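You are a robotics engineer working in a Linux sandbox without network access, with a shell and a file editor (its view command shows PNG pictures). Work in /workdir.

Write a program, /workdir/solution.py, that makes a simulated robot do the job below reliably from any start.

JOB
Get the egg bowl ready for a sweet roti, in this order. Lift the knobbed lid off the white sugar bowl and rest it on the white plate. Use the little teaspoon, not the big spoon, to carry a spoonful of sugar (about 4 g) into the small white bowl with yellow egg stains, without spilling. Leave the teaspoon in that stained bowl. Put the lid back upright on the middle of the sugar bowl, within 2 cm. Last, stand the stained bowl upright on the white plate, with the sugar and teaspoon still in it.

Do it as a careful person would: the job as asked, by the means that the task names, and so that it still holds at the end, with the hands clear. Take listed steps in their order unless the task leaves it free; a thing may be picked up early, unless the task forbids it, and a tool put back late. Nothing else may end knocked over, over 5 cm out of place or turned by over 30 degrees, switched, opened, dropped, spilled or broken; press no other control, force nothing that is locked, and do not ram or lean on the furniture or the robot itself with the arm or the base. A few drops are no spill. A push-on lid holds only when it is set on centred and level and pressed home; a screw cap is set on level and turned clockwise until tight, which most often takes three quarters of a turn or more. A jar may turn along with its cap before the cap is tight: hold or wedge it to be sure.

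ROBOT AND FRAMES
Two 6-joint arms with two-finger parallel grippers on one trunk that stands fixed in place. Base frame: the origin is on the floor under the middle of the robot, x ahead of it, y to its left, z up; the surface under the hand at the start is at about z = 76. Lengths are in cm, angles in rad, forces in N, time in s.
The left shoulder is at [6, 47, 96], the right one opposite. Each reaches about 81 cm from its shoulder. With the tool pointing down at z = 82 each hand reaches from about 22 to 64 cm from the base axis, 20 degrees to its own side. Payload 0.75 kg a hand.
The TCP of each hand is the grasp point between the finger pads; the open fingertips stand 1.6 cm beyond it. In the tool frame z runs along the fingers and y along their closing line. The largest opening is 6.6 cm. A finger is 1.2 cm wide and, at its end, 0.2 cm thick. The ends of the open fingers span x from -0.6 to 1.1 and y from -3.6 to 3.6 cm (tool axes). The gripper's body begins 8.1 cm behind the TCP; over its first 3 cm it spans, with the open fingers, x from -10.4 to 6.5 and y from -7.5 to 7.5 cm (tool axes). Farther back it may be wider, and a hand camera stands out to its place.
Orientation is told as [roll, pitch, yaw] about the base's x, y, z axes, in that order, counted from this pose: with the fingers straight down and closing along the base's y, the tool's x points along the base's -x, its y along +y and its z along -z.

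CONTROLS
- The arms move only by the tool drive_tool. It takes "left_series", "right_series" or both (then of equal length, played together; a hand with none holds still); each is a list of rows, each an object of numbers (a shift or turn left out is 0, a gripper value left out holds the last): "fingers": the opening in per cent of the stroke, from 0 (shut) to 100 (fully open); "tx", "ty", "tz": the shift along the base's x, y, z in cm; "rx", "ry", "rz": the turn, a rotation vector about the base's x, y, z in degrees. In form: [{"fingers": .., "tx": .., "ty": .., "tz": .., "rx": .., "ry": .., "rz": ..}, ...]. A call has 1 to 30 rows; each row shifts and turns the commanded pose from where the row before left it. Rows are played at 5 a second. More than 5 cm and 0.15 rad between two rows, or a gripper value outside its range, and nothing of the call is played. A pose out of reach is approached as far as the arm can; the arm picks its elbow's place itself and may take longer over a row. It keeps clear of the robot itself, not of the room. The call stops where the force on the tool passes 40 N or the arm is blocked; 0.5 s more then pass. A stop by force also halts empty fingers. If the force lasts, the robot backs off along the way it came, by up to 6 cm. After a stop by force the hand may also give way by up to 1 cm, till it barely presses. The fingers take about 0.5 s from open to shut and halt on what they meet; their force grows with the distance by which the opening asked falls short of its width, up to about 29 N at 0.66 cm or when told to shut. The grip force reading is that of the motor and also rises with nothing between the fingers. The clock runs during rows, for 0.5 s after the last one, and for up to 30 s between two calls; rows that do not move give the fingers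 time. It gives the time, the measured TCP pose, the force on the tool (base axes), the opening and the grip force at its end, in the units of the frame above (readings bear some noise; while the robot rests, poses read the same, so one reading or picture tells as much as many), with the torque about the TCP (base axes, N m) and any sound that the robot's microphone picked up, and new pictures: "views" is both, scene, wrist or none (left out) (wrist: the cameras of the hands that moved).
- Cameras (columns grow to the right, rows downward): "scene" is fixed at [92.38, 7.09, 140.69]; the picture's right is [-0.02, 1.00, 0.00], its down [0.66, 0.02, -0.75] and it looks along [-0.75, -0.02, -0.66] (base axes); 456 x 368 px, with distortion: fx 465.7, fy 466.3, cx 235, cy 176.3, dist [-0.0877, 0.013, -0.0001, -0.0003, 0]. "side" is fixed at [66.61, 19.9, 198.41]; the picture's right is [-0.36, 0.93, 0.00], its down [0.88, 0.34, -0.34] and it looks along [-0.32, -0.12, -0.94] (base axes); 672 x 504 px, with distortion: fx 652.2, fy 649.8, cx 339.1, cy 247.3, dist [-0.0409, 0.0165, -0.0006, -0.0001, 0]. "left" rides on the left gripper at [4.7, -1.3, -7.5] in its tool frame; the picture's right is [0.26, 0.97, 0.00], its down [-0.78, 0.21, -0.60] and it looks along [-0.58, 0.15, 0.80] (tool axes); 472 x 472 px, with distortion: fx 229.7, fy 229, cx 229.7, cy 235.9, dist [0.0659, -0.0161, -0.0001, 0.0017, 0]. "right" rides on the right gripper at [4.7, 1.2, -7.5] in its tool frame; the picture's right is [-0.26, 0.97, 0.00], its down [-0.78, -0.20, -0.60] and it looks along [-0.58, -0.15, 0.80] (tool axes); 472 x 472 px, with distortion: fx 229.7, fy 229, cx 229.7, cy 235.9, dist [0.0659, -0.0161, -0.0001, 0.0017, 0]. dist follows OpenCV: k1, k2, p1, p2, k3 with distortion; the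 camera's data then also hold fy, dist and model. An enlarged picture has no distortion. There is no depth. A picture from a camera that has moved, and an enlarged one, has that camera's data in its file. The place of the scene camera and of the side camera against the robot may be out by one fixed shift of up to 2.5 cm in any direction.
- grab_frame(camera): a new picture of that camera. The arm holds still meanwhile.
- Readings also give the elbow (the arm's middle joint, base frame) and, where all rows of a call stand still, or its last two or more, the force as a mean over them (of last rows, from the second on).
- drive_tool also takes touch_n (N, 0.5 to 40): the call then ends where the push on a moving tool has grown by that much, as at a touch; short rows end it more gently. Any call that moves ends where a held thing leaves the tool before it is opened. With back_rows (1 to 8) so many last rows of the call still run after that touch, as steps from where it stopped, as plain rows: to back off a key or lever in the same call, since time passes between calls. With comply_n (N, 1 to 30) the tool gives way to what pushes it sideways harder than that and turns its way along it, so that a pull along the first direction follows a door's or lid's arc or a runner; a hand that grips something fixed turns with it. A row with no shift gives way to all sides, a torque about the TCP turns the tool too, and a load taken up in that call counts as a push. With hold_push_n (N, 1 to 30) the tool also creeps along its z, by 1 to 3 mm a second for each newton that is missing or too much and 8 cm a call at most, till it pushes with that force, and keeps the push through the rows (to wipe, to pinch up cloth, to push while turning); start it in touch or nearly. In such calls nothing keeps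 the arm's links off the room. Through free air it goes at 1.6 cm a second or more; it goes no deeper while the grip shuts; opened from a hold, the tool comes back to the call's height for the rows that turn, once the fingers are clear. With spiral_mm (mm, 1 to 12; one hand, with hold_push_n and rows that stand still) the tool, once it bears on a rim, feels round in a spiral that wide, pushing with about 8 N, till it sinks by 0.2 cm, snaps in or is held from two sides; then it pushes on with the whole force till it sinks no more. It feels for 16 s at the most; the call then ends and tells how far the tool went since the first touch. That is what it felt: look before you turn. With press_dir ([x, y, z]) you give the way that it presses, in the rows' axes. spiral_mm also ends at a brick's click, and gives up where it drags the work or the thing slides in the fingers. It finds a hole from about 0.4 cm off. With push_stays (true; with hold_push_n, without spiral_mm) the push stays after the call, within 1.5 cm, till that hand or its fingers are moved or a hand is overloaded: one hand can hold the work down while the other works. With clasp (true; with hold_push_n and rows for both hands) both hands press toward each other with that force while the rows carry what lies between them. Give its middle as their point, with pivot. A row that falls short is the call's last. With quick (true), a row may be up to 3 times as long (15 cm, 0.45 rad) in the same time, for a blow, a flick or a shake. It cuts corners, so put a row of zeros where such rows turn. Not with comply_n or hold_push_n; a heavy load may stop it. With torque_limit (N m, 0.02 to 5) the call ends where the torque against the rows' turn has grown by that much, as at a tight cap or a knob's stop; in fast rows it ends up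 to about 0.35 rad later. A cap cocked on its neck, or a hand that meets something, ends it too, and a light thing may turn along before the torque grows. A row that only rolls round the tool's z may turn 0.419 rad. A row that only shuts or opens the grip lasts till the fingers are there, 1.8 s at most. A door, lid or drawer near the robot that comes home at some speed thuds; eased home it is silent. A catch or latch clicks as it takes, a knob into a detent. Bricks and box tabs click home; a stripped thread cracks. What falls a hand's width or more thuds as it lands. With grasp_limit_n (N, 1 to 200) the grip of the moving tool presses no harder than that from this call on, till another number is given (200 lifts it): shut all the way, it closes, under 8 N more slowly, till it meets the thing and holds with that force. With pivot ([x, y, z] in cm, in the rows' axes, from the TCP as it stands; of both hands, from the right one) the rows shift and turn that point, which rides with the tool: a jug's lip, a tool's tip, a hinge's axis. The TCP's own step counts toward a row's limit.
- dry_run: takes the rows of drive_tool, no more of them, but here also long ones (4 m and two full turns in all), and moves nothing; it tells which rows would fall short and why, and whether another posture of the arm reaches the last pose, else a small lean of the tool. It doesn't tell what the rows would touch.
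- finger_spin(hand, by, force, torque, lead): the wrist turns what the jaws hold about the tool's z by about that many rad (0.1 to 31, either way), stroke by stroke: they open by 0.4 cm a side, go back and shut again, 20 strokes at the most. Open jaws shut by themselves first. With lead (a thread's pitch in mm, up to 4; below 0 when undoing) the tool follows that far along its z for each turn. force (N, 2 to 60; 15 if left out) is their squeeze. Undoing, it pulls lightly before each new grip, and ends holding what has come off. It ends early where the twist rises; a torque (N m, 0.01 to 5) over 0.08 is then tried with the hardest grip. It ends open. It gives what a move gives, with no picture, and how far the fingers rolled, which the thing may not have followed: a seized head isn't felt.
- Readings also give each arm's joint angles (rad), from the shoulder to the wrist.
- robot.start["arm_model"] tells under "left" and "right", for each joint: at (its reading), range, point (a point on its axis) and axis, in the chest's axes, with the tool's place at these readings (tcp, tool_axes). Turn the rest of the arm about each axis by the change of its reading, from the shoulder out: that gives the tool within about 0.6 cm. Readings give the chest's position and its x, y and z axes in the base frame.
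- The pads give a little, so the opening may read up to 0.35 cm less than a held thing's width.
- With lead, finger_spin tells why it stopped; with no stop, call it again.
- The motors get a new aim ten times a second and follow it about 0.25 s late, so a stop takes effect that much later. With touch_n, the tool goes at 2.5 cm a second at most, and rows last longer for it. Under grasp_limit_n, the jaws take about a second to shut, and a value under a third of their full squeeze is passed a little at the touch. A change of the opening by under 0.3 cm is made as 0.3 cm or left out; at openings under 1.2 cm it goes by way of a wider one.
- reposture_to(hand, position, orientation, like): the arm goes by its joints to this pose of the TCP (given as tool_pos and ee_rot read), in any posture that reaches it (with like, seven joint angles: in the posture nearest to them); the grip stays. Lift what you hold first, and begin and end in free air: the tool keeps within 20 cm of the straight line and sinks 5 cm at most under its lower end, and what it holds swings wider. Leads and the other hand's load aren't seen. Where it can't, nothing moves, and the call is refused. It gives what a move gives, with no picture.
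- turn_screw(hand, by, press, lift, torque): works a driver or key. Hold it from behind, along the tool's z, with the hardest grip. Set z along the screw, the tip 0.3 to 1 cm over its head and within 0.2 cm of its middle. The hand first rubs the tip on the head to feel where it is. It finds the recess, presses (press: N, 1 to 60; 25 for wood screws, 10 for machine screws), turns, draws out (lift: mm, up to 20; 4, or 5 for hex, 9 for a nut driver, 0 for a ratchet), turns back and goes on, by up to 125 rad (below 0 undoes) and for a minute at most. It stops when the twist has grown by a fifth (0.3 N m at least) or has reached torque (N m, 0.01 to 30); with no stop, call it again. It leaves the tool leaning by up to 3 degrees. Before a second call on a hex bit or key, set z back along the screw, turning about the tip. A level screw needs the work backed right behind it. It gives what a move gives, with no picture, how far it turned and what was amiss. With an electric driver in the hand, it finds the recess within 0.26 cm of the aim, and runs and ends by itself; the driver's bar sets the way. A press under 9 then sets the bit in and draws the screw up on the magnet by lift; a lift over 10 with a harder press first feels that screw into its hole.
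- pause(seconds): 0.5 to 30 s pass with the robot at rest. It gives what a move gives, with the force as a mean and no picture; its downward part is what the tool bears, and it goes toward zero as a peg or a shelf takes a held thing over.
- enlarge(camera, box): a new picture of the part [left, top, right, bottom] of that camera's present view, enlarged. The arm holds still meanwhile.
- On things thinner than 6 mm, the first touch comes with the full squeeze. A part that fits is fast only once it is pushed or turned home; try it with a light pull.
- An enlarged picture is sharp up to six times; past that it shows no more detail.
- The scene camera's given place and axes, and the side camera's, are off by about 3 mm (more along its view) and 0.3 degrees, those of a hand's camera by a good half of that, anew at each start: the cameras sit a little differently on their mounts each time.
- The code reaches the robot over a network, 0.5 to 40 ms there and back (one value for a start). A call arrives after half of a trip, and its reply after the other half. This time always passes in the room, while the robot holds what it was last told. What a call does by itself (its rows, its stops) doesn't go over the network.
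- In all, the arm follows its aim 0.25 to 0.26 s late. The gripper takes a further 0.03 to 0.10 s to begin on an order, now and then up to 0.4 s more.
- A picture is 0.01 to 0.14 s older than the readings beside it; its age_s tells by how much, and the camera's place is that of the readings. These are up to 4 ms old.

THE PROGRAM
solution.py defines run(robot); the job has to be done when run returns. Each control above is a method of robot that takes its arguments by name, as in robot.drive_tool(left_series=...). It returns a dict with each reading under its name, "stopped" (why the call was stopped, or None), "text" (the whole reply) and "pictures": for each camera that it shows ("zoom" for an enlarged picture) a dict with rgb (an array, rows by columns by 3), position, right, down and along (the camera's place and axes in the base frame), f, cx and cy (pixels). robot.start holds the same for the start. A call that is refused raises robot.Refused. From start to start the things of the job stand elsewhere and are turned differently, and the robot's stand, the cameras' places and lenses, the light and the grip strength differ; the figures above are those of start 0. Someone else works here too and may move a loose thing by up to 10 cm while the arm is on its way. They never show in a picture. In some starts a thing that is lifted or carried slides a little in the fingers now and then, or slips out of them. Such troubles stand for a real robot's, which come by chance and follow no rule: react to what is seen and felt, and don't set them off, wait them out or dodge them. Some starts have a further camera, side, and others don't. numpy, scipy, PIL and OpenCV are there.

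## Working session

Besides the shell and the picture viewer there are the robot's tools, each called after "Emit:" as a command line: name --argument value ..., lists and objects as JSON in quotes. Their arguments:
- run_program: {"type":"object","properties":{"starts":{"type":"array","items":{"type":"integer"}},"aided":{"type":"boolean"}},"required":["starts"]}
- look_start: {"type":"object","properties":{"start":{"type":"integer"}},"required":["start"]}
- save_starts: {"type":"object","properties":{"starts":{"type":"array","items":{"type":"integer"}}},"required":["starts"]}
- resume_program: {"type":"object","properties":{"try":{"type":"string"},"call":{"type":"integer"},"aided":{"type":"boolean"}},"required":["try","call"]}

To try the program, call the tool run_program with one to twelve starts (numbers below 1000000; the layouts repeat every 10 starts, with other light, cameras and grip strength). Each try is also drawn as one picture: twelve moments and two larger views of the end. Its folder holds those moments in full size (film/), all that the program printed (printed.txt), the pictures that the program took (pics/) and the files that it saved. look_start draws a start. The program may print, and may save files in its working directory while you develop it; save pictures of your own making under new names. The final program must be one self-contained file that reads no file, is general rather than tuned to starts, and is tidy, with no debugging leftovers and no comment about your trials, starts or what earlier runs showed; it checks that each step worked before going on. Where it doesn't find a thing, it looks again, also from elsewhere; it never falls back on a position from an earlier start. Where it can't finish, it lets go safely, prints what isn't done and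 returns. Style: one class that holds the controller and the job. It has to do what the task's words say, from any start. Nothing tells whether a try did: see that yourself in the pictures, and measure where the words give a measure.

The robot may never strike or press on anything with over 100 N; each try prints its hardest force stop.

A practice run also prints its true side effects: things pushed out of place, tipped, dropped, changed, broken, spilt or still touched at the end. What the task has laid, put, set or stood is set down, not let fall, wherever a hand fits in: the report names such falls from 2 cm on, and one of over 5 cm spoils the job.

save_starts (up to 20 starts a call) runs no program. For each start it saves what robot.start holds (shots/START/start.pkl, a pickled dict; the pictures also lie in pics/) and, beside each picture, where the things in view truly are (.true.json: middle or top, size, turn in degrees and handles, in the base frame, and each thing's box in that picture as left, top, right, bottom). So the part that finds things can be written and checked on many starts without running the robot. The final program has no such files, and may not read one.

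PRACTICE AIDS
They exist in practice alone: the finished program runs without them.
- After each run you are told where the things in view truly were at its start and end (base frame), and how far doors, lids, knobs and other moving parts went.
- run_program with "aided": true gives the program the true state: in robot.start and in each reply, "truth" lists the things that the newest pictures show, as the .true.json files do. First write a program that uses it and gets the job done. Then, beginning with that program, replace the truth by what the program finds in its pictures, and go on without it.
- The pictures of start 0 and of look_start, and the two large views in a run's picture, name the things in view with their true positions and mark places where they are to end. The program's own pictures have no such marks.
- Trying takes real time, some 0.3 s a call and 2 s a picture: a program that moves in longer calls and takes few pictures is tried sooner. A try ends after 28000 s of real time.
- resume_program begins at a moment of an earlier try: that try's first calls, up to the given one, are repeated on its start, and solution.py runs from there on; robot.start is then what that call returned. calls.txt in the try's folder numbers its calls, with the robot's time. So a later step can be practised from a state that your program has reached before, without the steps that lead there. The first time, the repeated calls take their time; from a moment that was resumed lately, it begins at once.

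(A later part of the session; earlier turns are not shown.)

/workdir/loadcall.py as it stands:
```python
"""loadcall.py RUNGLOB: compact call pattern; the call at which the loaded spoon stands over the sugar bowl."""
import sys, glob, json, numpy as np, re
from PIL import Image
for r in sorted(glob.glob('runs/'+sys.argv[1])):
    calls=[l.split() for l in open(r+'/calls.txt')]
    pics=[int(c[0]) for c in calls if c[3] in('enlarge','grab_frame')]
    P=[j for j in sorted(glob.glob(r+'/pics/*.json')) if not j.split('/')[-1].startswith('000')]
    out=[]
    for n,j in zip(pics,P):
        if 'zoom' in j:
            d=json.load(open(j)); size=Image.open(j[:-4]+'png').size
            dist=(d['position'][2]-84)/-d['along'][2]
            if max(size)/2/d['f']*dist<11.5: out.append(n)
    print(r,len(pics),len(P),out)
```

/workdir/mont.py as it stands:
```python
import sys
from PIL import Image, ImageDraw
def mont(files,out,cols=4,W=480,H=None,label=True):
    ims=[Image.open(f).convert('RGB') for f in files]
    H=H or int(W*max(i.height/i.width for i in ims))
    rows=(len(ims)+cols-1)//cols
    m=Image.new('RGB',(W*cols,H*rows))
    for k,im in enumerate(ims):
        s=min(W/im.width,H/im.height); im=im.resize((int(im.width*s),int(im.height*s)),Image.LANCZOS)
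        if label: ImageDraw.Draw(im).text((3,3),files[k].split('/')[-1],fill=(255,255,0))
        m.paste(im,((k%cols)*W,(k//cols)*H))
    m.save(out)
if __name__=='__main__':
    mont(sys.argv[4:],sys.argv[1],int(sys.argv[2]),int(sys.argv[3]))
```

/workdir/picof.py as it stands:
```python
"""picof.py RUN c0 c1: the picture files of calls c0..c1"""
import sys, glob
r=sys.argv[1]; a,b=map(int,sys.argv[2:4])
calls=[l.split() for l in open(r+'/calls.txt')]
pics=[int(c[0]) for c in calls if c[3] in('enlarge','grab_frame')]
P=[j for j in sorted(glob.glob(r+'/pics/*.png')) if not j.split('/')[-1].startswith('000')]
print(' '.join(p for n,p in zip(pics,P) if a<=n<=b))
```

Emit:
resume_program --try "067_start126" --call 91

```text
start 126: the program ran to its end; ended at 140 s after 0 calls; force stops 0; side effects: spilled 5 ml or g; teaspoon is still touched; something was spilt; picture: runs/071_start126/film.png
truly, at the start (base frame, cm): sugar bowl lid middle [43.0, -15.0, 83.6], turned 90.0 degrees; used plate middle [41.3, 22.6, 77.0], turned 150.0 degrees; teaspoon middle [32.3, -0.3, 76.7], turned 86.0 degrees; sugar bowl middle [43.0, -15.0, 79.2], turned 90.0 degrees; small white bowl middle [49.0, -1.9, 79.1], turned 90.0 degrees; eggshell chip middle [52.0, 6.6, 76.2], turned 90.0 degrees; steel spoon middle [55.4, -8.8, 76.7], turned 27.0 degrees; square steel pan middle [66.0, 7.4, 81.0], turned 56.0 degrees; big-blistered roti middle [62.3, -33.2, 80.4]; dough ball middle [39.5, 49.1, 78.1]
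truly, at the end (base frame, cm): sugar bowl lid middle [41.5, 22.5, 78.4], turned 114.0 degrees; used plate middle [41.3, 22.6, 77.0], turned 150.0 degrees; teaspoon middle [45.3, -5.0, 84.1], turned 46.0 degrees; sugar bowl middle [43.0, -15.0, 79.2], turned 90.0 degrees; small white bowl middle [49.0, -1.9, 79.1], turned 90.0 degrees; steel spoon middle [55.4, -8.8, 76.7], turned 27.0 degrees; eggshell chip middle [52.0, 6.6, 76.2], turned 90.0 degrees; square steel pan middle [66.0, 7.4, 81.0], turned 56.0 degrees; dough ball middle [39.5, 49.1, 78.1]; big-blistered roti middle [62.3, -33.2, 80.4]; dough ball middle [39.2, 57.6, 78.1]; dough ball middle [47.9, 49.5, 78.1]; fried dough scrap middle [76.6, -18.1, 79.8], turned 90.0 degrees; dough tray middle [43.5, 58.0, 76.9], turned 92.0 degrees; dough ball middle [47.6, 58.0, 78.1]; dough ball middle [39.0, 66.2, 78.1]
truly, parts that move: gas knob turns from 0 (shut) to 150 (open) degrees: 0 at the start, 0 to 0 on the way, 0 at the end
```

Emit:
resume_program --try "067_start127" --call 116

```text
start 127: the program ran to its end; ended at 182 s after 0 calls; force stops 0; side effects: spilled 4 ml or g; teaspoon is still touched; something was spilt; picture: runs/072_start127/film.png
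truly, at the start (base frame, cm): sugar bowl lid middle [43.0, -15.0, 83.6], turned 90.0 degrees; used plate middle [40.0, 20.4, 77.0], turned -175.0 degrees; teaspoon middle [33.2, -2.1, 76.7], turned 125.0 degrees; sugar bowl middle [43.0, -15.0, 79.2], turned 90.0 degrees; small white bowl middle [49.0, -1.9, 79.1], turned 90.0 degrees; eggshell chip middle [52.0, 6.6, 76.2], turned 90.0 degrees; square steel pan middle [66.0, 7.4, 81.0], turned 56.0 degrees; steel spoon middle [55.4, -8.8, 76.7], turned 27.0 degrees
truly, at the end (base frame, cm): sugar bowl lid middle [40.0, 20.2, 78.4], turned 111.0 degrees; used plate middle [40.0, 20.4, 77.0], turned -175.0 degrees; teaspoon middle [45.3, -4.9, 83.9], turned 44.0 degrees; sugar bowl middle [42.9, -14.9, 79.2], turned 90.0 degrees; small white bowl middle [49.0, -1.9, 79.1], turned 90.0 degrees; steel spoon middle [55.4, -8.8, 76.7], turned 27.0 degrees; eggshell chip middle [52.0, 6.6, 76.2], turned 90.0 degrees; square steel pan middle [66.0, 7.4, 81.0], turned 56.0 degrees; dough ball middle [39.5, 49.1, 78.1]; big-blistered roti middle [62.3, -33.2, 80.4]; dough ball middle [39.2, 57.6, 78.1]; dough ball middle [47.9, 49.5, 78.1]; fried dough scrap middle [76.6, -18.1, 79.8], turned 90.0 degrees; egg middle [79.2, -5.1, 78.9], turned 20.0 degrees; dough tray middle [43.5, 58.0, 76.9], turned 92.0 degrees; egg middle [81.2, -9.0, 78.5], turned -46.0 degrees
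truly, parts that move: gas knob turns from 0 (shut) to 150 (open) degrees: 0 at the start, 0 to 0 on the way, 0 at the end
```

Emit:
resume_program --try "067_start128" --call 114

```text
start 128: the program ran to its end; ended at 185 s after 0 calls; force stops 0; side effects: spilled 5 ml or g; teaspoon is still touched; something was spilt; picture: runs/073_start128/film.png
truly, at the start (base frame, cm): sugar bowl lid middle [43.0, -15.0, 83.6], turned 90.0 degrees; used plate middle [40.7, 16.3, 77.0], turned -5.0 degrees; teaspoon middle [32.2, -8.3, 76.7], turned -60.0 degrees; sugar bowl middle [43.0, -15.0, 79.2], turned 90.0 degrees; small white bowl middle [49.0, -1.9, 79.1], turned 90.0 degrees; steel spoon middle [55.4, -8.8, 76.7], turned 27.0 degrees; big-blistered roti middle [62.3, -33.2, 80.4]; eggshell chip middle [52.0, 6.6, 76.2], turned 90.0 degrees
truly, at the end (base frame, cm): sugar bowl lid middle [40.8, 16.0, 78.4], turned 107.0 degrees; used plate middle [40.7, 16.3, 77.0], turned -5.0 degrees; teaspoon middle [45.6, -5.4, 84.0], turned 47.0 degrees; sugar bowl middle [43.0, -15.0, 79.2], turned 90.0 degrees; small white bowl middle [49.0, -1.9, 79.1], turned 90.0 degrees; steel spoon middle [55.4, -8.8, 76.7], turned 27.0 degrees; eggshell chip middle [52.0, 6.6, 76.2], turned 90.0 degrees; square steel pan middle [66.0, 7.4, 81.0], turned 56.0 degrees; dough ball middle [39.5, 49.1, 78.1]; big-blistered roti middle [62.3, -33.2, 80.4]; dough ball middle [39.2, 57.6, 78.1]; fried dough scrap middle [76.6, -18.1, 79.8], turned 90.0 degrees; dough ball middle [47.9, 49.5, 78.1]; egg middle [79.2, -5.1, 78.9], turned 20.0 degrees; dough tray middle [43.5, 58.0, 76.9], turned 92.0 degrees; egg middle [81.2, -9.0, 78.5], turned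 -46.0 degrees
truly, parts that move: gas knob turns from 0 (shut) to 150 (open) degrees: 0 at the start, 0 to 0 on the way, 0 at the end
```

Emit:
resume_program --try "067_start129" --call 118

```text
start 129: the program ran to its end; ended at 180 s after 0 calls; force stops 0; side effects: spilled 3 ml or g; teaspoon is still touched; something was spilt; picture: runs/074_start129/film.png
truly, at the start (base frame, cm): sugar bowl lid middle [43.0, -15.0, 83.6], turned 90.0 degrees; used plate middle [36.8, 21.5, 77.0], turned -95.0 degrees; teaspoon middle [33.6, -1.9, 76.7], turned 121.0 degrees; sugar bowl middle [43.0, -15.0, 79.2], turned 90.0 degrees; small white bowl middle [49.0, -1.9, 79.1], turned 90.0 degrees; eggshell chip middle [52.0, 6.6, 76.2], turned 90.0 degrees; steel spoon middle [55.4, -8.8, 76.7], turned 27.0 degrees; square steel pan middle [66.0, 7.4, 81.0], turned 56.0 degrees; big-blistered roti middle [62.3, -33.2, 80.4]; dough ball middle [39.5, 49.1, 78.1]
truly, at the end (base frame, cm): sugar bowl lid middle [37.0, 21.3, 78.4], turned 109.0 degrees; used plate middle [36.8, 21.5, 77.0], turned -95.0 degrees; teaspoon middle [45.4, -5.1, 84.2], turned 46.0 degrees; sugar bowl middle [43.0, -15.0, 79.2], turned 90.0 degrees; small white bowl middle [49.0, -1.9, 79.1], turned 90.0 degrees; steel spoon middle [55.4, -8.8, 76.7], turned 27.0 degrees; eggshell chip middle [52.0, 6.6, 76.2], turned 90.0 degrees; square steel pan middle [66.0, 7.4, 81.0], turned 56.0 degrees; dough ball middle [39.5, 49.1, 78.1]; big-blistered roti middle [62.3, -33.2, 80.4]; dough ball middle [39.2, 57.6, 78.1]; dough ball middle [47.9, 49.5, 78.1]; fried dough scrap middle [76.6, -18.1, 79.8], turned 90.0 degrees; egg middle [79.2, -5.1, 78.9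], turned 20.0 degrees; dough tray middle [43.5, 58.0, 76.9], turned 92.0 degrees; dough ball middle [47.6, 58.0, 78.1]
truly, parts that move: gas knob turns from 0 (shut) to 150 (open) degrees: 0 at the start, 0 to 0 on the way, 0 at the end
```

Emit:
resume_program --try "067_start120" --call 145

```text
start 120: the program ran to its end; ended at 225 s after 0 calls; force stops 0; side effects: spilled 3 ml or g; teaspoon is still touched; something was spilt; picture: runs/075_start120/film.png
truly, at the start (base frame, cm): sugar bowl lid middle [43.0, -15.0, 83.6], turned 90.0 degrees; used plate middle [38.9, 25.7, 77.0], turned 125.0 degrees; teaspoon middle [35.0, 0.5, 76.7], turned 59.0 degrees; sugar bowl middle [43.0, -15.0, 79.2], turned 90.0 degrees; small white bowl middle [49.0, -1.9, 79.1], turned 90.0 degrees; steel spoon middle [55.4, -8.8, 76.7], turned 27.0 degrees; big-blistered roti middle [62.3, -33.2, 80.4]; eggshell chip middle [52.0, 6.6, 76.2], turned 90.0 degrees; square steel pan middle [66.0, 7.4, 81.0], turned 56.0 degrees; fried dough scrap middle [76.6, -18.1, 79.8], turned 90.0 degrees; dark-freckled roti middle [61.8, -49.7, 80.3]
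truly, at the end (base frame, cm): sugar bowl lid middle [39.2, 25.5, 78.4], turned 116.0 degrees; used plate middle [38.9, 25.7, 77.0], turned 125.0 degrees; teaspoon middle [45.9, -5.5, 84.0], turned 49.0 degrees; sugar bowl middle [43.0, -15.0, 79.2], turned 90.0 degrees; small white bowl middle [49.0, -1.9, 79.1], turned 90.0 degrees; steel spoon middle [55.4, -8.8, 76.7], turned 27.0 degrees; eggshell chip middle [52.0, 6.6, 76.2], turned 90.0 degrees; square steel pan middle [66.0, 7.4, 81.0], turned 56.0 degrees; dough ball middle [39.5, 49.2, 78.1]; big-blistered roti middle [62.3, -33.2, 80.4]; blue paper slip middle [71.4, 6.5, 76.0], its own corners [[72.1, 3.5, 76.0], [73.2, 9.1, 76.0], [70.7, 9.6, 76.0], [69.6, 4.0, 76.0]], 100% lying open; dough ball middle [39.2, 57.6, 78.1]; fried dough scrap middle [76.6, -18.1, 79.8], turned 90.0 degrees; dough ball middle [47.9, 49.5, 78.1]; egg middle [79.2, -5.1, 78.9], turned 20.0 degrees; dough tray middle [43.5, 58.0, 76.9], turned 92.0 degrees
truly, parts that move: gas knob turns from 0 (shut) to 150 (open) degrees: 0 at the start, 0 to 0 on the way, 0 at the end
```

Emit:
resume_program --try "067_start121" --call 154

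```text
start 121: the program ran to its end; ended at 225 s after 0 calls; force stops 0; side effects: spilled 4 ml or g; teaspoon is still touched; something was spilt; picture: runs/076_start121/film.png
truly, at the start (base frame, cm): sugar bowl lid middle [48.0, -10.0, 83.6], turned 90.0 degrees; used plate middle [45.2, 27.2, 77.0], turned 10.0 degrees; teaspoon middle [38.1, -0.5, 76.7], turned 75.0 degrees; sugar bowl middle [48.0, -10.0, 79.2], turned 90.0 degrees; small white bowl middle [54.0, 3.1, 79.1], turned 90.0 degrees; eggshell chip middle [57.0, 11.6, 76.2], turned 90.0 degrees; steel spoon middle [60.4, -3.8, 76.7], turned 27.0 degrees; square steel pan middle [71.0, 12.4, 81.0], turned 56.0 degrees
truly, at the end (base frame, cm): sugar bowl lid middle [45.3, 27.1, 78.4], turned 116.0 degrees; used plate middle [45.2, 27.2, 77.0], turned 10.0 degrees; teaspoon middle [50.7, -0.4, 84.0], turned 48.0 degrees; sugar bowl middle [47.9, -10.0, 79.2], turned 90.0 degrees; small white bowl middle [54.0, 3.1, 79.1], turned 90.0 degrees; steel spoon middle [60.4, -3.8, 76.7], turned 27.0 degrees; eggshell chip middle [57.0, 11.6, 76.2], turned 90.0 degrees; square steel pan middle [71.0, 12.4, 81.0], turned 56.0 degrees; big-blistered roti middle [67.3, -28.2, 80.4]; fried dough scrap middle [81.6, -13.1, 79.8], turned 90.0 degrees; dough ball middle [44.5, 54.2, 78.1]; egg middle [86.2, -4.0, 78.5], turned -46.0 degrees; dough ball middle [52.9, 54.5, 78.1]; dough tray middle [48.5, 63.0, 76.9], turned 92.0 degrees; dough ball middle [52.6, 63.0, 78.1]
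truly, parts that move: gas knob turns from 0 (shut) to 150 (open) degrees: 0 at the start, 0 to 0 on the way, 0 at the end
```

Emit:
resume_program --try "067_start123" --call 152

```text
start 123: the program ran to its end; ended at 238 s after 0 calls; force stops 0; side effects: spilled 5 ml or g; teaspoon is still touched; something was spilt; picture: runs/077_start123/film.png
truly, at the start (base frame, cm): sugar bowl lid middle [43.0, -15.0, 83.6], turned 90.0 degrees; used plate middle [41.7, 22.0, 77.0], turned 166.0 degrees; teaspoon middle [32.7, -1.9, 76.7], turned -124.0 degrees; sugar bowl middle [43.0, -15.0, 79.2], turned 90.0 degrees; small white bowl middle [49.0, -1.9, 79.1], turned 90.0 degrees; eggshell chip middle [52.0, 6.6, 76.2], turned 90.0 degrees; square steel pan middle [66.0, 7.4, 81.0], turned 56.0 degrees; dough ball middle [39.5, 49.1, 78.1]; steel spoon middle [55.4, -8.8, 76.7], turned 27.0 degrees; dough ball middle [47.9, 49.5, 78.1]
truly, at the end (base frame, cm): sugar bowl lid middle [41.9, 21.7, 78.4], turned 112.0 degrees; used plate middle [41.7, 22.0, 77.0], turned 166.0 degrees; teaspoon middle [46.3, -5.7, 84.3], turned 53.0 degrees; sugar bowl middle [43.0, -15.0, 79.2], turned 90.0 degrees; small white bowl middle [49.0, -1.9, 79.1], turned 90.0 degrees; steel spoon middle [55.4, -8.8, 76.7], turned 27.0 degrees; eggshell chip middle [52.0, 6.6, 76.2], turned 90.0 degrees; square steel pan middle [66.0, 7.4, 81.0], turned 56.0 degrees; dough ball middle [39.5, 49.1, 78.1]; big-blistered roti middle [62.3, -33.2, 80.4]; dough ball middle [39.2, 57.6, 78.1]; fried dough scrap middle [76.6, -18.1, 79.8], turned 90.0 degrees; dough ball middle [47.9, 49.5, 78.1]; dough tray middle [43.5, 58.0, 76.9], turned 92.0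 degrees; dough ball middle [47.6, 58.0, 78.1]; egg middle [84.2, -5.1, 78.5], turned -116.0 degrees
truly, parts that move: gas knob turns from 0 (shut) to 150 (open) degrees: 0 at the start, 0 to 0 on the way, 0 at the end
```

```bash
cd /workdir; cp final_v3.py solution.py; cmp core.py solution.py
```

```text
(no output)
```

```bash
cd /workdir; cmp core.py solution.py && cmp final_v3.py solution.py && echo same; wc -l solution.py; grep -nE "open\(|np\.load|pickle|imread|imwrite|truth|^import|^from|^class|print\(" solution.py; grep -nEi "#.*(start [0-9]|trial|earlier|run [0-9]|debug|todo)" solution.py
```

```text
same
1825 solution.py
5:from contextlib import contextmanager, suppress
6:from functools import partial
7:from itertools import chain, islice, product
8:from types import SimpleNamespace
10:import cv2
11:import numpy as np
12:from scipy.spatial import cKDTree
13:from scipy.spatial.transform import Rotation
101:class Setback(Exception):
278:class SweetRoti:
1708:    def lower_and_open(self, hand):
1724:                self.lower_and_open(hand)
1765:                print("Setback: %s." % trouble)
1817:                print("Stopped because %s. Not done: %s." % (trouble, "; ".join(text for text, _ in steps[index:])))
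1820:            print("Done." if self.sugar_seen else "Done, but no camera showed the sugar on the teaspoon.")
```

Emit:
run_program --starts '[130,131,132,133,134,135,136,137,138,139]'

```text
start 130: the program ran to its end; ended at 304 s after 222 calls; force stops 0; side effects: none; picture: runs/078_start130/film.png
truly, at the start (base frame, cm): sugar bowl lid middle [43.0, -15.0, 83.6], turned 90.0 degrees; used plate middle [38.9, 25.7, 77.0], turned 125.0 degrees; teaspoon middle [35.0, 0.5, 76.7], turned 59.0 degrees; sugar bowl middle [43.0, -15.0, 79.2], turned 90.0 degrees; small white bowl middle [49.0, -1.9, 79.1], turned 90.0 degrees; eggshell chip middle [52.0, 6.6, 76.2], turned 90.0 degrees; square steel pan middle [66.0, 7.4, 81.0], turned 56.0 degrees; steel spoon middle [55.4, -8.8, 76.7], turned 27.0 degrees
truly, at the end (base frame, cm): sugar bowl lid middle [43.1, -15.0, 83.6], turned 87.0 degrees; used plate middle [38.9, 25.7, 77.0], turned 125.0 degrees; teaspoon middle [42.8, 24.1, 81.6], turned 141.0 degrees; sugar bowl middle [43.2, -15.0, 79.2], turned 89.0 degrees; small white bowl middle [39.1, 25.5, 79.7], turned 107.0 degrees; dough ball middle [39.5, 49.1, 78.1]; dough ball middle [39.2, 57.6, 78.1]; dough ball middle [47.9, 49.5, 78.1]; dough tray middle [43.5, 58.0, 76.9], turned 92.0 degrees; gas knob middle [29.3, -49.3, 66.0], turned to 0.0 degrees (shut 0.0, open 150.0); dough ball middle [47.6, 58.0, 78.1]; dough ball middle [39.0, 66.2, 78.1]; dough ball middle [47.4, 66.6, 78.1]; big-blistered roti middle [62.3, -33.2, 80.4]; dark-freckled roti middle [61.7, -49.7, 80.3]
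truly, parts that move: gas knob turns from 0 (shut) to 150 (open) degrees: 0 at the start, 0 to 0 on the way, 0 at the end
Setback: the teaspoon is not where it was.
Done.

start 131: the program ran to its end; ended at 290 s after 209 calls; force stops 0; side effects: none; picture: runs/078_start131/film.png
truly, at the start (base frame, cm): sugar bowl lid middle [48.0, -10.0, 83.6], turned 90.0 degrees; used plate middle [45.2, 27.2, 77.0], turned 10.0 degrees; teaspoon middle [38.1, -0.5, 76.7], turned 75.0 degrees; sugar bowl middle [48.0, -10.0, 79.2], turned 90.0 degrees; small white bowl middle [54.0, 3.1, 79.1], turned 90.0 degrees; steel spoon middle [60.4, -3.8, 76.7], turned 27.0 degrees; eggshell chip middle [57.0, 11.6, 76.2], turned 90.0 degrees; big-blistered roti middle [67.3, -28.2, 80.4]
truly, at the end (base frame, cm): sugar bowl lid middle [47.9, -10.1, 83.6], turned 64.0 degrees; used plate middle [45.2, 27.2, 77.0], turned 10.0 degrees; teaspoon middle [48.0, 24.5, 81.5], turned 127.0 degrees; sugar bowl middle [48.0, -10.1, 79.2], turned 90.0 degrees; small white bowl middle [45.4, 27.1, 79.7], turned 105.0 degrees; dough ball middle [44.5, 54.1, 78.1]; gas knob middle [34.3, -44.3, 66.0], turned to 0.0 degrees (shut 0.0, open 150.0); dough ball middle [44.2, 62.6, 78.1]; dough ball middle [52.9, 54.5, 78.1]; dough tray middle [48.5, 63.0, 76.9], turned 92.0 degrees; dough ball middle [52.6, 63.0, 78.1]
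truly, parts that move: gas knob turns from 0 (shut) to 150 (open) degrees: 0 at the start, 0 to 0 on the way, 0 at the end
Setback: the left arm was stopped: stopped in row 17 (left hand): the held thing left the tool; the commanded pose is now the measured one.
Done.

start 132: the program ran to its end; ended at 263 s after 180 calls; force stops 0; side effects: none; picture: runs/078_start132/film.png
truly, at the start (base frame, cm): sugar bowl lid middle [43.0, -15.0, 83.6], turned 90.0 degrees; used plate middle [36.1, 25.2, 77.0], turned -77.0 degrees; teaspoon middle [33.5, -11.4, 76.7], turned 86.0 degrees; sugar bowl middle [43.0, -15.0, 79.2], turned 90.0 degrees; small white bowl middle [49.0, -1.9, 79.1], turned 90.0 degrees; eggshell chip middle [52.0, 6.6, 76.2], turned 90.0 degrees; steel spoon middle [55.4, -8.8, 76.7], turned 27.0 degrees; big-blistered roti middle [62.3, -33.2, 80.4]
truly, at the end (base frame, cm): sugar bowl lid middle [43.0, -15.0, 83.6], turned 90.0 degrees; used plate middle [36.1, 25.2, 77.0], turned -77.0 degrees; teaspoon middle [39.9, 23.8, 81.5], turned 150.0 degrees; sugar bowl middle [43.0, -15.0, 79.2], turned 90.0 degrees; small white bowl middle [36.4, 25.1, 79.7], turned 105.0 degrees; dough ball middle [39.5, 49.1, 78.1]; dough ball middle [39.2, 57.6, 78.1]; dough ball middle [47.9, 49.5, 78.1]; gas knob middle [29.3, -49.3, 66.0], turned to 0.0 degrees (shut 0.0, open 150.0); dough tray middle [43.5, 58.0, 76.9], turned 92.0 degrees; dough ball middle [47.6, 58.0, 78.1]; dough ball middle [39.0, 66.2, 78.1]; big-blistered roti middle [62.3, -33.2, 80.4]; dough ball middle [47.4, 66.6, 78.1]; dark-freckled roti middle [61.7, -49.7, 80.3]
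truly, parts that move: gas knob turns from 0 (shut) to 150 (open) degrees: 0 at the start, 0 to 0 on the way, 0 at the end
Done.

start 133: the program ran to its end; ended at 330 s after 220 calls; force stops 0; side effects: none; picture: runs/078_start133/film.png
truly, at the start (base frame, cm): sugar bowl lid middle [43.0, -15.0, 83.6], turned 90.0 degrees; used plate middle [41.7, 22.0, 77.0], turned 166.0 degrees; teaspoon middle [32.7, -1.9, 76.7], turned -124.0 degrees; sugar bowl middle [43.0, -15.0, 79.2], turned 90.0 degrees; small white bowl middle [49.0, -1.9, 79.1], turned 90.0 degrees; steel spoon middle [55.4, -8.8, 76.7], turned 27.0 degrees; eggshell chip middle [52.0, 6.6, 76.2], turned 90.0 degrees; big-blistered roti middle [62.3, -33.2, 80.4]
truly, at the end (base frame, cm): sugar bowl lid middle [42.9, -15.2, 83.6], turned 89.0 degrees; used plate middle [41.7, 22.0, 77.0], turned 166.0 degrees; teaspoon middle [44.0, 19.0, 81.5], turned 119.0 degrees; sugar bowl middle [43.0, -15.1, 79.2], turned 90.0 degrees; small white bowl middle [42.0, 21.8, 79.7], turned 103.0 degrees; dough ball middle [39.0, 66.2, 78.1]; dough ball middle [39.2, 57.6, 78.1]; dough ball middle [39.5, 49.1, 78.1]; dough tray middle [43.5, 58.0, 76.9], turned 92.0 degrees; dough ball middle [47.4, 66.6, 78.1]; dough ball middle [47.6, 58.0, 78.1]; gas knob middle [29.3, -49.3, 66.0], turned to 0.0 degrees (shut 0.0, open 150.0); dough ball middle [47.9, 49.5, 78.1]; dinner plate middle [42.5, 88.0, 79.0], turned 180.0 degrees; dinner plate middle [42.5, 88.0, 78.3], turned 150.0 degrees; dinner plate middle [42.5, 88.0, 77.7], turned 120.0 degrees
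truly, parts that move: gas knob turns from 0 (shut) to 150 (open) degrees: 0 at the start, 0 to 0 on the way, 0 at the end
Done.

start 134: the program ran to its end; ended at 308 s after 213 calls; force stops 0; side effects: none; picture: runs/078_start134/film.png
truly, at the start (base frame, cm): sugar bowl lid middle [43.0, -20.0, 83.6], turned 90.0 degrees; used plate middle [35.1, 12.2, 77.0], turned -92.0 degrees; teaspoon middle [34.7, -15.9, 76.7], turned -94.0 degrees; sugar bowl middle [43.0, -20.0, 79.2], turned 90.0 degrees; small white bowl middle [49.0, -6.9, 79.1], turned 90.0 degrees; eggshell chip middle [52.0, 1.6, 76.2], turned 90.0 degrees; square steel pan middle [66.0, 2.4, 81.0], turned 56.0 degrees; steel spoon middle [55.4, -13.8, 76.7], turned 27.0 degrees; dough ball middle [39.5, 44.1, 78.1]; dough ball middle [47.9, 44.5, 78.1]
truly, at the end (base frame, cm): sugar bowl lid middle [43.1, -19.9, 83.6], turned 91.0 degrees; used plate middle [35.1, 12.2, 77.0], turned -92.0 degrees; teaspoon middle [38.1, 13.0, 81.4], turned -172.0 degrees; sugar bowl middle [43.2, -20.0, 79.2], turned 91.0 degrees; small white bowl middle [34.9, 12.1, 79.7], turned 148.0 degrees; dough ball middle [39.5, 44.1, 78.1]; dough ball middle [39.2, 52.6, 78.1]; dough ball middle [47.9, 44.5, 78.1]; dough tray middle [43.5, 53.0, 76.9], turned 92.0 degrees; dough ball middle [39.0, 61.2, 78.1]; dough ball middle [47.6, 53.0, 78.1]; gas knob middle [29.3, -54.3, 66.0], turned to 0.0 degrees (shut 0.0, open 150.0); dough ball middle [47.4, 61.6, 78.1]
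truly, parts that move: gas knob turns from 0 (shut) to 150 (open) degrees: 0 at the start, 0 to 0 on the way, 0 at the end
Done.

start 135: the program ran to its end; ended at 262 s after 189 calls; force stops 0; side effects: none; picture: runs/078_start135/film.png
truly, at the start (base frame, cm): sugar bowl lid middle [43.0, -10.0, 83.6], turned 90.0 degrees; used plate middle [39.5, 32.4, 77.0], turned -36.0 degrees; teaspoon middle [33.3, 8.3, 76.7], turned 85.0 degrees; sugar bowl middle [43.0, -10.0, 79.2], turned 90.0 degrees; small white bowl middle [49.0, 3.1, 79.1], turned 90.0 degrees; steel spoon middle [55.4, -3.8, 76.7], turned 27.0 degrees; eggshell chip middle [52.0, 11.6, 76.2], turned 90.0 degrees; big-blistered roti middle [62.3, -28.2, 80.4]; square steel pan middle [66.0, 12.4, 81.0], turned 56.0 degrees
truly, at the end (base frame, cm): sugar bowl lid middle [43.0, -10.0, 83.6], turned 88.0 degrees; used plate middle [39.5, 32.4, 77.0], turned -36.0 degrees; teaspoon middle [42.5, 30.1, 81.4], turned 136.0 degrees; sugar bowl middle [43.0, -10.0, 79.2], turned 90.0 degrees; small white bowl middle [39.8, 32.2, 79.7], turned 113.0 degrees; dough ball middle [39.5, 54.2, 78.1]; gas knob middle [29.3, -44.2, 66.0], turned to 0.0 degrees (shut 0.0, open 150.0); dough ball middle [47.9, 54.5, 78.1]; dough ball middle [39.2, 62.6, 78.1]; dough tray middle [43.5, 63.0, 76.9], turned 92.0 degrees; dough ball middle [47.6, 63.0, 78.1]; dough ball middle [38.9, 71.2, 78.1]; dark-freckled roti middle [61.8, -44.7, 80.3]; big-blistered roti middle [62.3, -28.2, 80.4]
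truly, parts that move: gas knob turns from 0 (shut) to 150 (open) degrees: 0 at the start, 0 to 0 on the way, 0 at the end
Done.

start 136: the program ran to its end; ended at 265 s after 186 calls; force stops 0; side effects: none; picture: runs/078_start136/film.png
truly, at the start (base frame, cm): sugar bowl lid middle [43.0, -15.0, 83.6], turned 90.0 degrees; used plate middle [41.3, 22.6, 77.0], turned 150.0 degrees; teaspoon middle [32.3, -0.3, 76.7], turned 86.0 degrees; sugar bowl middle [43.0, -15.0, 79.2], turned 90.0 degrees; small white bowl middle [49.0, -1.9, 79.1], turned 90.0 degrees; eggshell chip middle [52.0, 6.6, 76.2], turned 90.0 degrees; steel spoon middle [55.4, -8.8, 76.7], turned 27.0 degrees; big-blistered roti middle [62.3, -33.2, 80.4]; square steel pan middle [66.0, 7.4, 81.0], turned 56.0 degrees; dough ball middle [39.5, 49.1, 78.1]
truly, at the end (base frame, cm): sugar bowl lid middle [43.0, -15.1, 83.6], turned 91.0 degrees; used plate middle [41.3, 22.6, 77.0], turned 150.0 degrees; teaspoon middle [44.6, 20.0, 81.6], turned 134.0 degrees; sugar bowl middle [43.0, -15.0, 79.2], turned 90.0 degrees; small white bowl middle [41.8, 22.5, 79.7], turned 104.0 degrees; dough ball middle [39.5, 49.1, 78.1]; dough ball middle [39.2, 57.6, 78.1]; dough ball middle [47.9, 49.5, 78.1]; dough tray middle [43.5, 58.0, 76.9], turned 92.0 degrees; gas knob middle [29.3, -49.3, 66.0], turned to 0.0 degrees (shut 0.0, open 150.0); dough ball middle [47.6, 58.0, 78.1]; dough ball middle [39.0, 66.2, 78.1]; dough ball middle [47.4, 66.6, 78.1]; big-blistered roti middle [62.3, -33.2, 80.4]; dark-freckled roti middle [61.7, -49.7, 80.3]
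truly, parts that move: gas knob turns from 0 (shut) to 150 (open) degrees: 0 at the start, 0 to 0 on the way, 0 at the end
Done.

start 137: the program ran to its end; ended at 341 s after 224 calls; force stops 0; side effects: none; picture: runs/078_start137/film.png
truly, at the start (base frame, cm): sugar bowl lid middle [43.0, -15.0, 83.6], turned 90.0 degrees; used plate middle [40.0, 20.4, 77.0], turned -175.0 degrees; teaspoon middle [33.2, -2.1, 76.7], turned 125.0 degrees; sugar bowl middle [43.0, -15.0, 79.2], turned 90.0 degrees; small white bowl middle [49.0, -1.9, 79.1], turned 90.0 degrees; steel spoon middle [55.4, -8.8, 76.7], turned 27.0 degrees; eggshell chip middle [52.0, 6.6, 76.2], turned 90.0 degrees; big-blistered roti middle [62.3, -33.2, 80.4]
truly, at the end (base frame, cm): sugar bowl lid middle [43.1, -15.1, 83.6], turned 91.0 degrees; used plate middle [40.0, 20.4, 77.0], turned -175.0 degrees; teaspoon middle [43.6, 17.6, 81.8], turned 136.0 degrees; sugar bowl middle [43.0, -15.0, 79.2], turned 91.0 degrees; small white bowl middle [40.1, 20.2, 79.7], turned 103.0 degrees; dough ball middle [39.5, 49.1, 78.1]; dough ball middle [39.2, 57.6, 78.1]; dough ball middle [47.9, 49.5, 78.1]; dough tray middle [43.5, 58.0, 76.9], turned 92.0 degrees; gas knob middle [29.3, -49.3, 66.0], turned to 0.0 degrees (shut 0.0, open 150.0); dough ball middle [47.6, 58.0, 78.1]; dough ball middle [39.0, 66.2, 78.1]; big-blistered roti middle [62.3, -33.2, 80.4]; dough ball middle [47.4, 66.6, 78.1]; dark-freckled roti middle [61.7, -49.7, 80.3]
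truly, parts that move: gas knob turns from 0 (shut) to 150 (open) degrees: 0 at the start, 0 to 0 on the way, 0 at the end
Setback: the teaspoon is not where it was.
Done.

start 138: the program ran to its end; ended at 316 s after 204 calls; force stops 0; side effects: none; picture: runs/078_start138/film.png
truly, at the start (base frame, cm): sugar bowl lid middle [43.0, -15.0, 83.6], turned 90.0 degrees; used plate middle [40.7, 16.3, 77.0], turned -5.0 degrees; teaspoon middle [32.2, -8.3, 76.7], turned -60.0 degrees; sugar bowl middle [43.0, -15.0, 79.2], turned 90.0 degrees; small white bowl middle [49.0, -1.9, 79.1], turned 90.0 degrees; eggshell chip middle [52.0, 6.6, 76.2], turned 90.0 degrees; steel spoon middle [55.4, -8.8, 76.7], turned 27.0 degrees
truly, at the end (base frame, cm): sugar bowl lid middle [43.1, -15.1, 83.6], turned 89.0 degrees; used plate middle [40.7, 16.3, 77.0], turned -5.0 degrees; teaspoon middle [43.0, 13.7, 81.4], turned 134.0 degrees; sugar bowl middle [43.0, -15.0, 79.2], turned 90.0 degrees; small white bowl middle [40.8, 16.2, 79.7], turned 100.0 degrees; dough ball middle [39.0, 66.2, 78.1]; dough ball middle [39.2, 57.6, 78.1]; dough ball middle [39.5, 49.1, 78.1]; dough tray middle [43.5, 58.0, 76.9], turned 92.0 degrees; dough ball middle [47.4, 66.6, 78.1]; dough ball middle [47.6, 58.0, 78.1]; gas knob middle [29.3, -49.3, 66.0], turned to 0.0 degrees (shut 0.0, open 150.0); dough ball middle [47.9, 49.5, 78.1]; dinner plate middle [42.5, 88.0, 78.3], turned 150.0 degrees; dinner plate middle [42.5, 88.0, 77.7], turned 120.0 degrees; dinner plate middle [42.5, 88.0, 77.1], turned 90.0 degrees
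truly, parts that move: gas knob turns from 0 (shut) to 150 (open) degrees: 0 at the start, 0 to 0 on the way, 0 at the end
Done.

start 139: the program ran to its end; ended at 295 s after 213 calls; force stops 0; side effects: none; picture: runs/078_start139/film.png
truly, at the start (base frame, cm): sugar bowl lid middle [43.0, -15.0, 83.6], turned 90.0 degrees; used plate middle [36.8, 21.5, 77.0], turned -95.0 degrees; teaspoon middle [33.6, -1.9, 76.7], turned 121.0 degrees; sugar bowl middle [43.0, -15.0, 79.2], turned 90.0 degrees; small white bowl middle [49.0, -1.9, 79.1], turned 90.0 degrees; eggshell chip middle [52.0, 6.6, 76.2], turned 90.0 degrees; steel spoon middle [55.4, -8.8, 76.7], turned 27.0 degrees; square steel pan middle [66.0, 7.4, 81.0], turned 56.0 degrees; big-blistered roti middle [62.3, -33.2, 80.4]; dough ball middle [39.5, 49.1, 78.1]
truly, at the end (base frame, cm): sugar bowl lid middle [43.2, -14.9, 83.6], turned 92.0 degrees; used plate middle [36.8, 21.5, 77.0], turned -95.0 degrees; teaspoon middle [39.3, 19.1, 81.4], turned 131.0 degrees; sugar bowl middle [43.1, -15.0, 79.2], turned 89.0 degrees; small white bowl middle [37.0, 21.4, 79.7], turned 101.0 degrees; dough ball middle [39.5, 49.1, 78.1]; dough ball middle [39.2, 57.6, 78.1]; dough ball middle [47.9, 49.5, 78.1]; dough tray middle [43.5, 58.0, 76.9], turned 92.0 degrees; dough ball middle [47.6, 58.0, 78.1]; gas knob middle [29.3, -49.3, 66.0], turned to 0.0 degrees (shut 0.0, open 150.0); dough ball middle [39.0, 66.2, 78.1]; dough ball middle [47.4, 66.6, 78.1]; big-blistered roti middle [62.3, -33.2, 80.4]; dark-freckled roti middle [61.7, -49.7, 80.3]
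truly, parts that move: gas knob turns from 0 (shut) to 150 (open) degrees: 0 at the start, 0 to 0 on the way, 0 at the end
Done.
```

```bash
cd /workdir; python3 loadcall.py '078_*'; python3 sugarpics.py '078_*' /workdir/sug078.png; for s in 130 131 137; do echo == $s; grep -B2 -A1 " pause" runs/078_start$s/calls.txt | tr '\n' ';'; echo; done
```

```text
runs/078_start130 105 105 [103, 104, 111, 112]
runs/078_start131 98 98 [79, 80, 87, 88]
runs/078_start132 88 88 [82, 83, 89, 90]
runs/078_start133 95 95 [117, 118, 124, 125]
runs/078_start134 97 97 [114, 115, 121, 122]
runs/078_start135 89 89 [85, 86, 93, 94]
runs/078_start136 88 88 [84, 85, 91, 92]
runs/078_start137 100 100 [122, 123, 129, 130]
runs/078_start138 93 93 [106, 107, 113, 114]
runs/078_start139 99 99 [106, 107, 114, 115]
== 130
57 84.0 s enlarge;58 85.5 s enlarge;59 87.6 s pause;60 88.3 s drive_tool;
== 131
117 179.9 s drive_tool;118 184.7 s drive_tool;119 186.2 s pause;120 187.5 s drive_tool;
== 137
59 95.6 s drive_tool;60 95.6 s grab_frame;61 97.9 s pause;62 98.7 s drive_tool;
```

View /workdir/sug078.png

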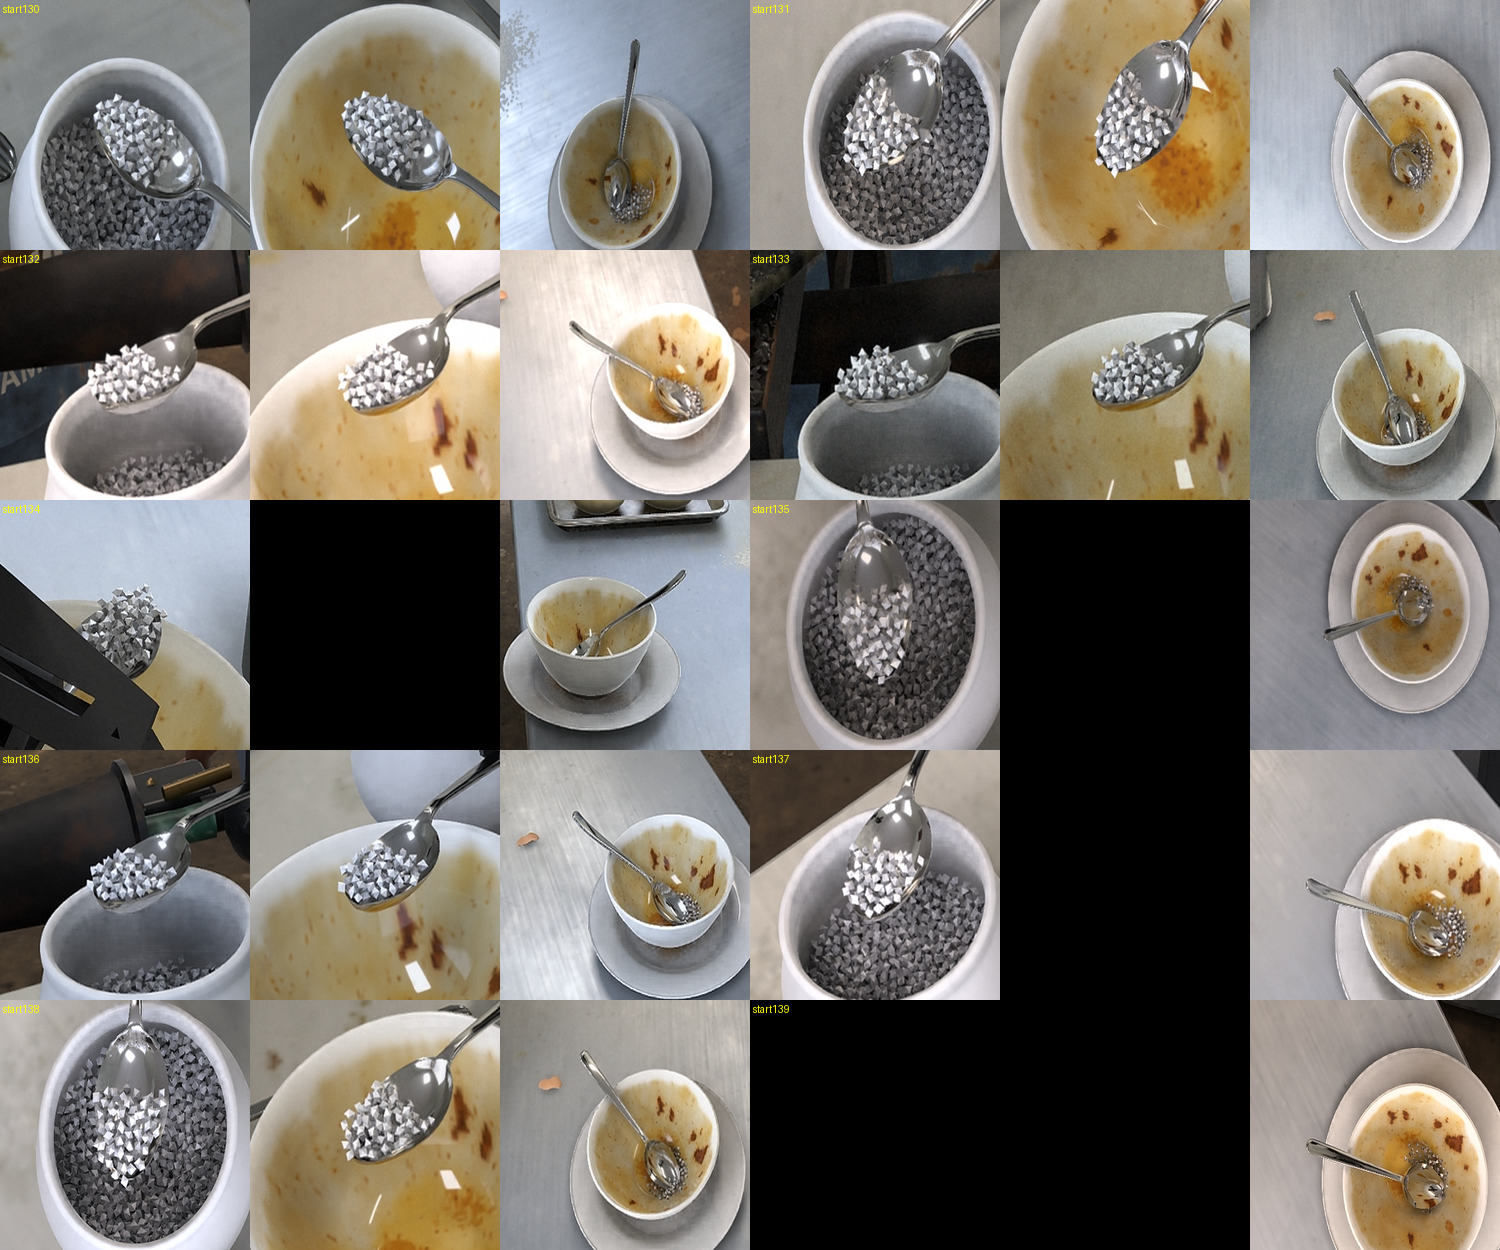

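View /workdir/runs/078_start131/film.png

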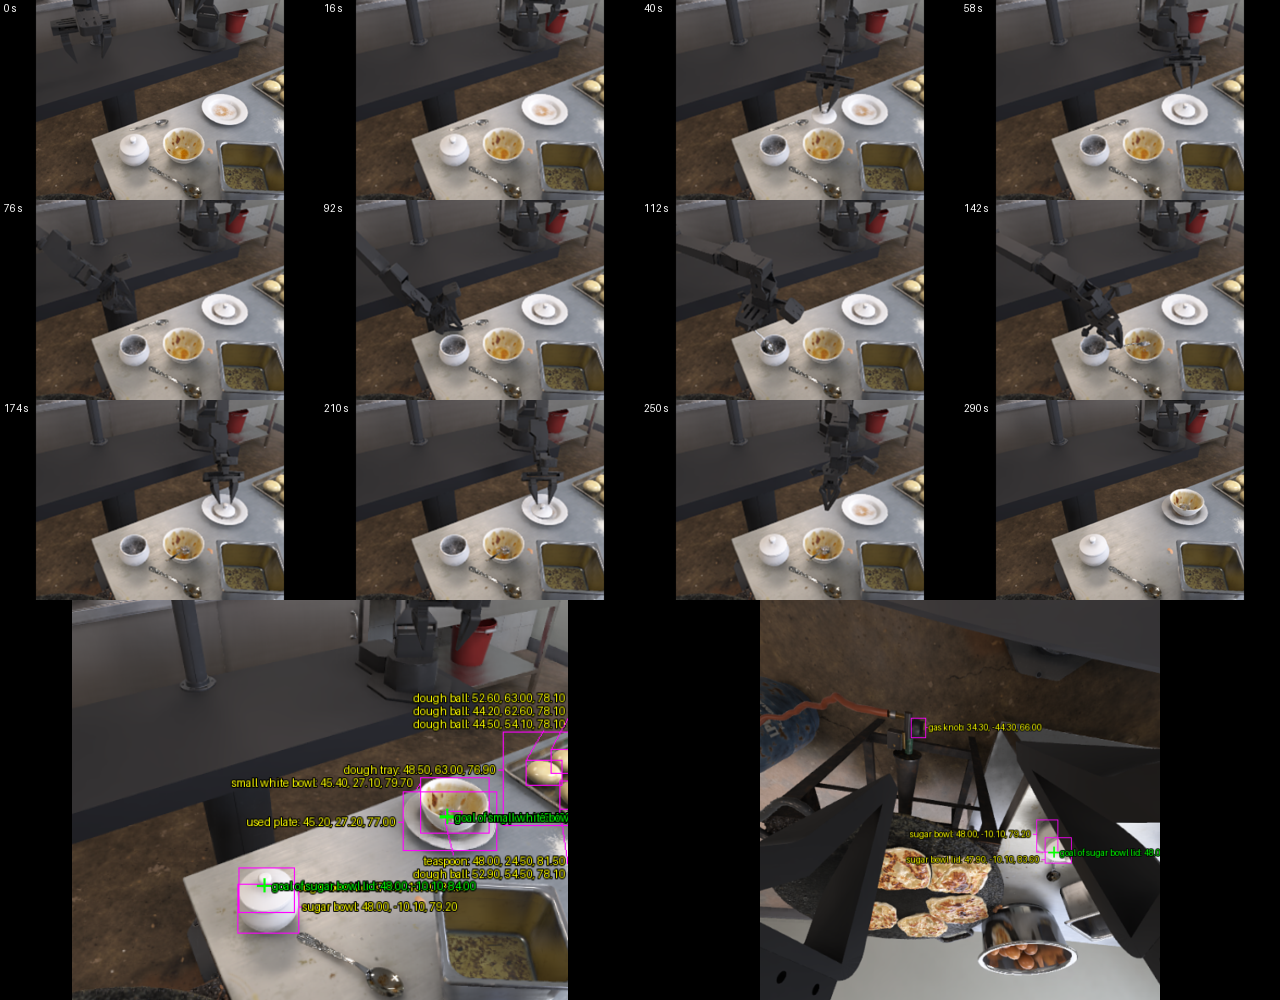

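```bash
cd /workdir; A=$(python3 picof.py runs/078_start130 48 68); B=$(python3 picof.py runs/078_start137 48 70); C=$(python3 picof.py runs/078_start134 121 175 | tr ' ' '\n' | head -6 | tr '\n' ' '); python3 mont.py m1.png 8 190 $A $B $C; echo $A | wc -w; echo $B | wc -w; printf 'def run(robot):\n    return\n' > solution.py
```

```text
8
11
```

Emit:
resume_program --try "078_start130" --call 112

```text
start 130: the program ran to its end; ended at 169 s after 0 calls; force stops 0; side effects: spilled 4 ml or g; teaspoon is still touched; something was spilt; picture: runs/079_start130/film.png
truly, at the start (base frame, cm): sugar bowl lid middle [43.0, -15.0, 83.6], turned 90.0 degrees; used plate middle [38.9, 25.7, 77.0], turned 125.0 degrees; teaspoon middle [35.0, 0.5, 76.7], turned 59.0 degrees; sugar bowl middle [43.0, -15.0, 79.2], turned 90.0 degrees; small white bowl middle [49.0, -1.9, 79.1], turned 90.0 degrees; eggshell chip middle [52.0, 6.6, 76.2], turned 90.0 degrees; square steel pan middle [66.0, 7.4, 81.0], turned 56.0 degrees; steel spoon middle [55.4, -8.8, 76.7], turned 27.0 degrees
truly, at the end (base frame, cm): sugar bowl lid middle [39.3, 25.3, 78.4], turned 112.0 degrees; used plate middle [38.9, 25.7, 77.0], turned 125.0 degrees; teaspoon middle [45.1, -4.6, 84.2], turned 40.0 degrees; sugar bowl middle [43.1, -15.0, 79.2], turned 90.0 degrees; small white bowl middle [49.0, -1.9, 79.1], turned 90.0 degrees; steel spoon middle [55.4, -8.8, 76.7], turned 27.0 degrees; eggshell chip middle [52.0, 6.6, 76.2], turned 90.0 degrees; square steel pan middle [66.0, 7.4, 81.0], turned 56.0 degrees; dough ball middle [39.5, 49.1, 78.1]; big-blistered roti middle [62.3, -33.2, 80.4]; dough ball middle [39.2, 57.6, 78.1]; dough ball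 middle [47.9, 49.5, 78.1]; fried dough scrap middle [76.6, -18.1, 79.8], turned 90.0 degrees; dough tray middle [43.5, 58.0, 76.9], turned 92.0 degrees; dough ball middle [47.6, 58.0, 78.1]; dough ball middle [39.0, 66.2, 78.1]
truly, parts that move: gas knob turns from 0 (shut) to 150 (open) degrees: 0 at the start, 0 to 0 on the way, 0 at the end
```

Emit:
resume_program --try "078_start131" --call 88

```text
start 131: the program ran to its end; ended at 138 s after 0 calls; force stops 0; side effects: spilled 4 ml or g; teaspoon is still touched; something was spilt; picture: runs/080_start131/film.png
truly, at the start (base frame, cm): sugar bowl lid middle [48.0, -10.0, 83.6], turned 90.0 degrees; used plate middle [45.2, 27.2, 77.0], turned 10.0 degrees; teaspoon middle [38.1, -0.5, 76.7], turned 75.0 degrees; sugar bowl middle [48.0, -10.0, 79.2], turned 90.0 degrees; small white bowl middle [54.0, 3.1, 79.1], turned 90.0 degrees; steel spoon middle [60.4, -3.8, 76.7], turned 27.0 degrees; eggshell chip middle [57.0, 11.6, 76.2], turned 90.0 degrees; big-blistered roti middle [67.3, -28.2, 80.4]
truly, at the end (base frame, cm): sugar bowl lid middle [45.4, 27.1, 78.4], turned 116.0 degrees; used plate middle [45.2, 27.2, 77.0], turned 10.0 degrees; teaspoon middle [50.5, -0.1, 84.3], turned 46.0 degrees; sugar bowl middle [48.0, -10.0, 79.2], turned 90.0 degrees; small white bowl middle [54.0, 3.1, 79.1], turned 90.0 degrees; steel spoon middle [60.4, -3.8, 76.7], turned 27.0 degrees; eggshell chip middle [57.0, 11.6, 76.2], turned 90.0 degrees; square steel pan middle [71.0, 12.4, 81.0], turned 56.0 degrees; big-blistered roti middle [67.3, -28.2, 80.4]; dough ball middle [44.5, 54.1, 78.1]; fried dough scrap middle [81.6, -13.1, 79.8], turned 90.0 degrees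; egg middle [86.2, -4.0, 78.5], turned -46.0 degrees; dough ball middle [44.2, 62.6, 78.1]; egg middle [87.1, -8.3, 79.1], turned 129.0 degrees; egg middle [87.2, 4.0, 78.5], turned -61.0 degrees; dough ball middle [52.9, 54.5, 78.1]
truly, parts that move: gas knob turns from 0 (shut) to 150 (open) degrees: 0 at the start, 0 to 0 on the way, 0 at the end
```

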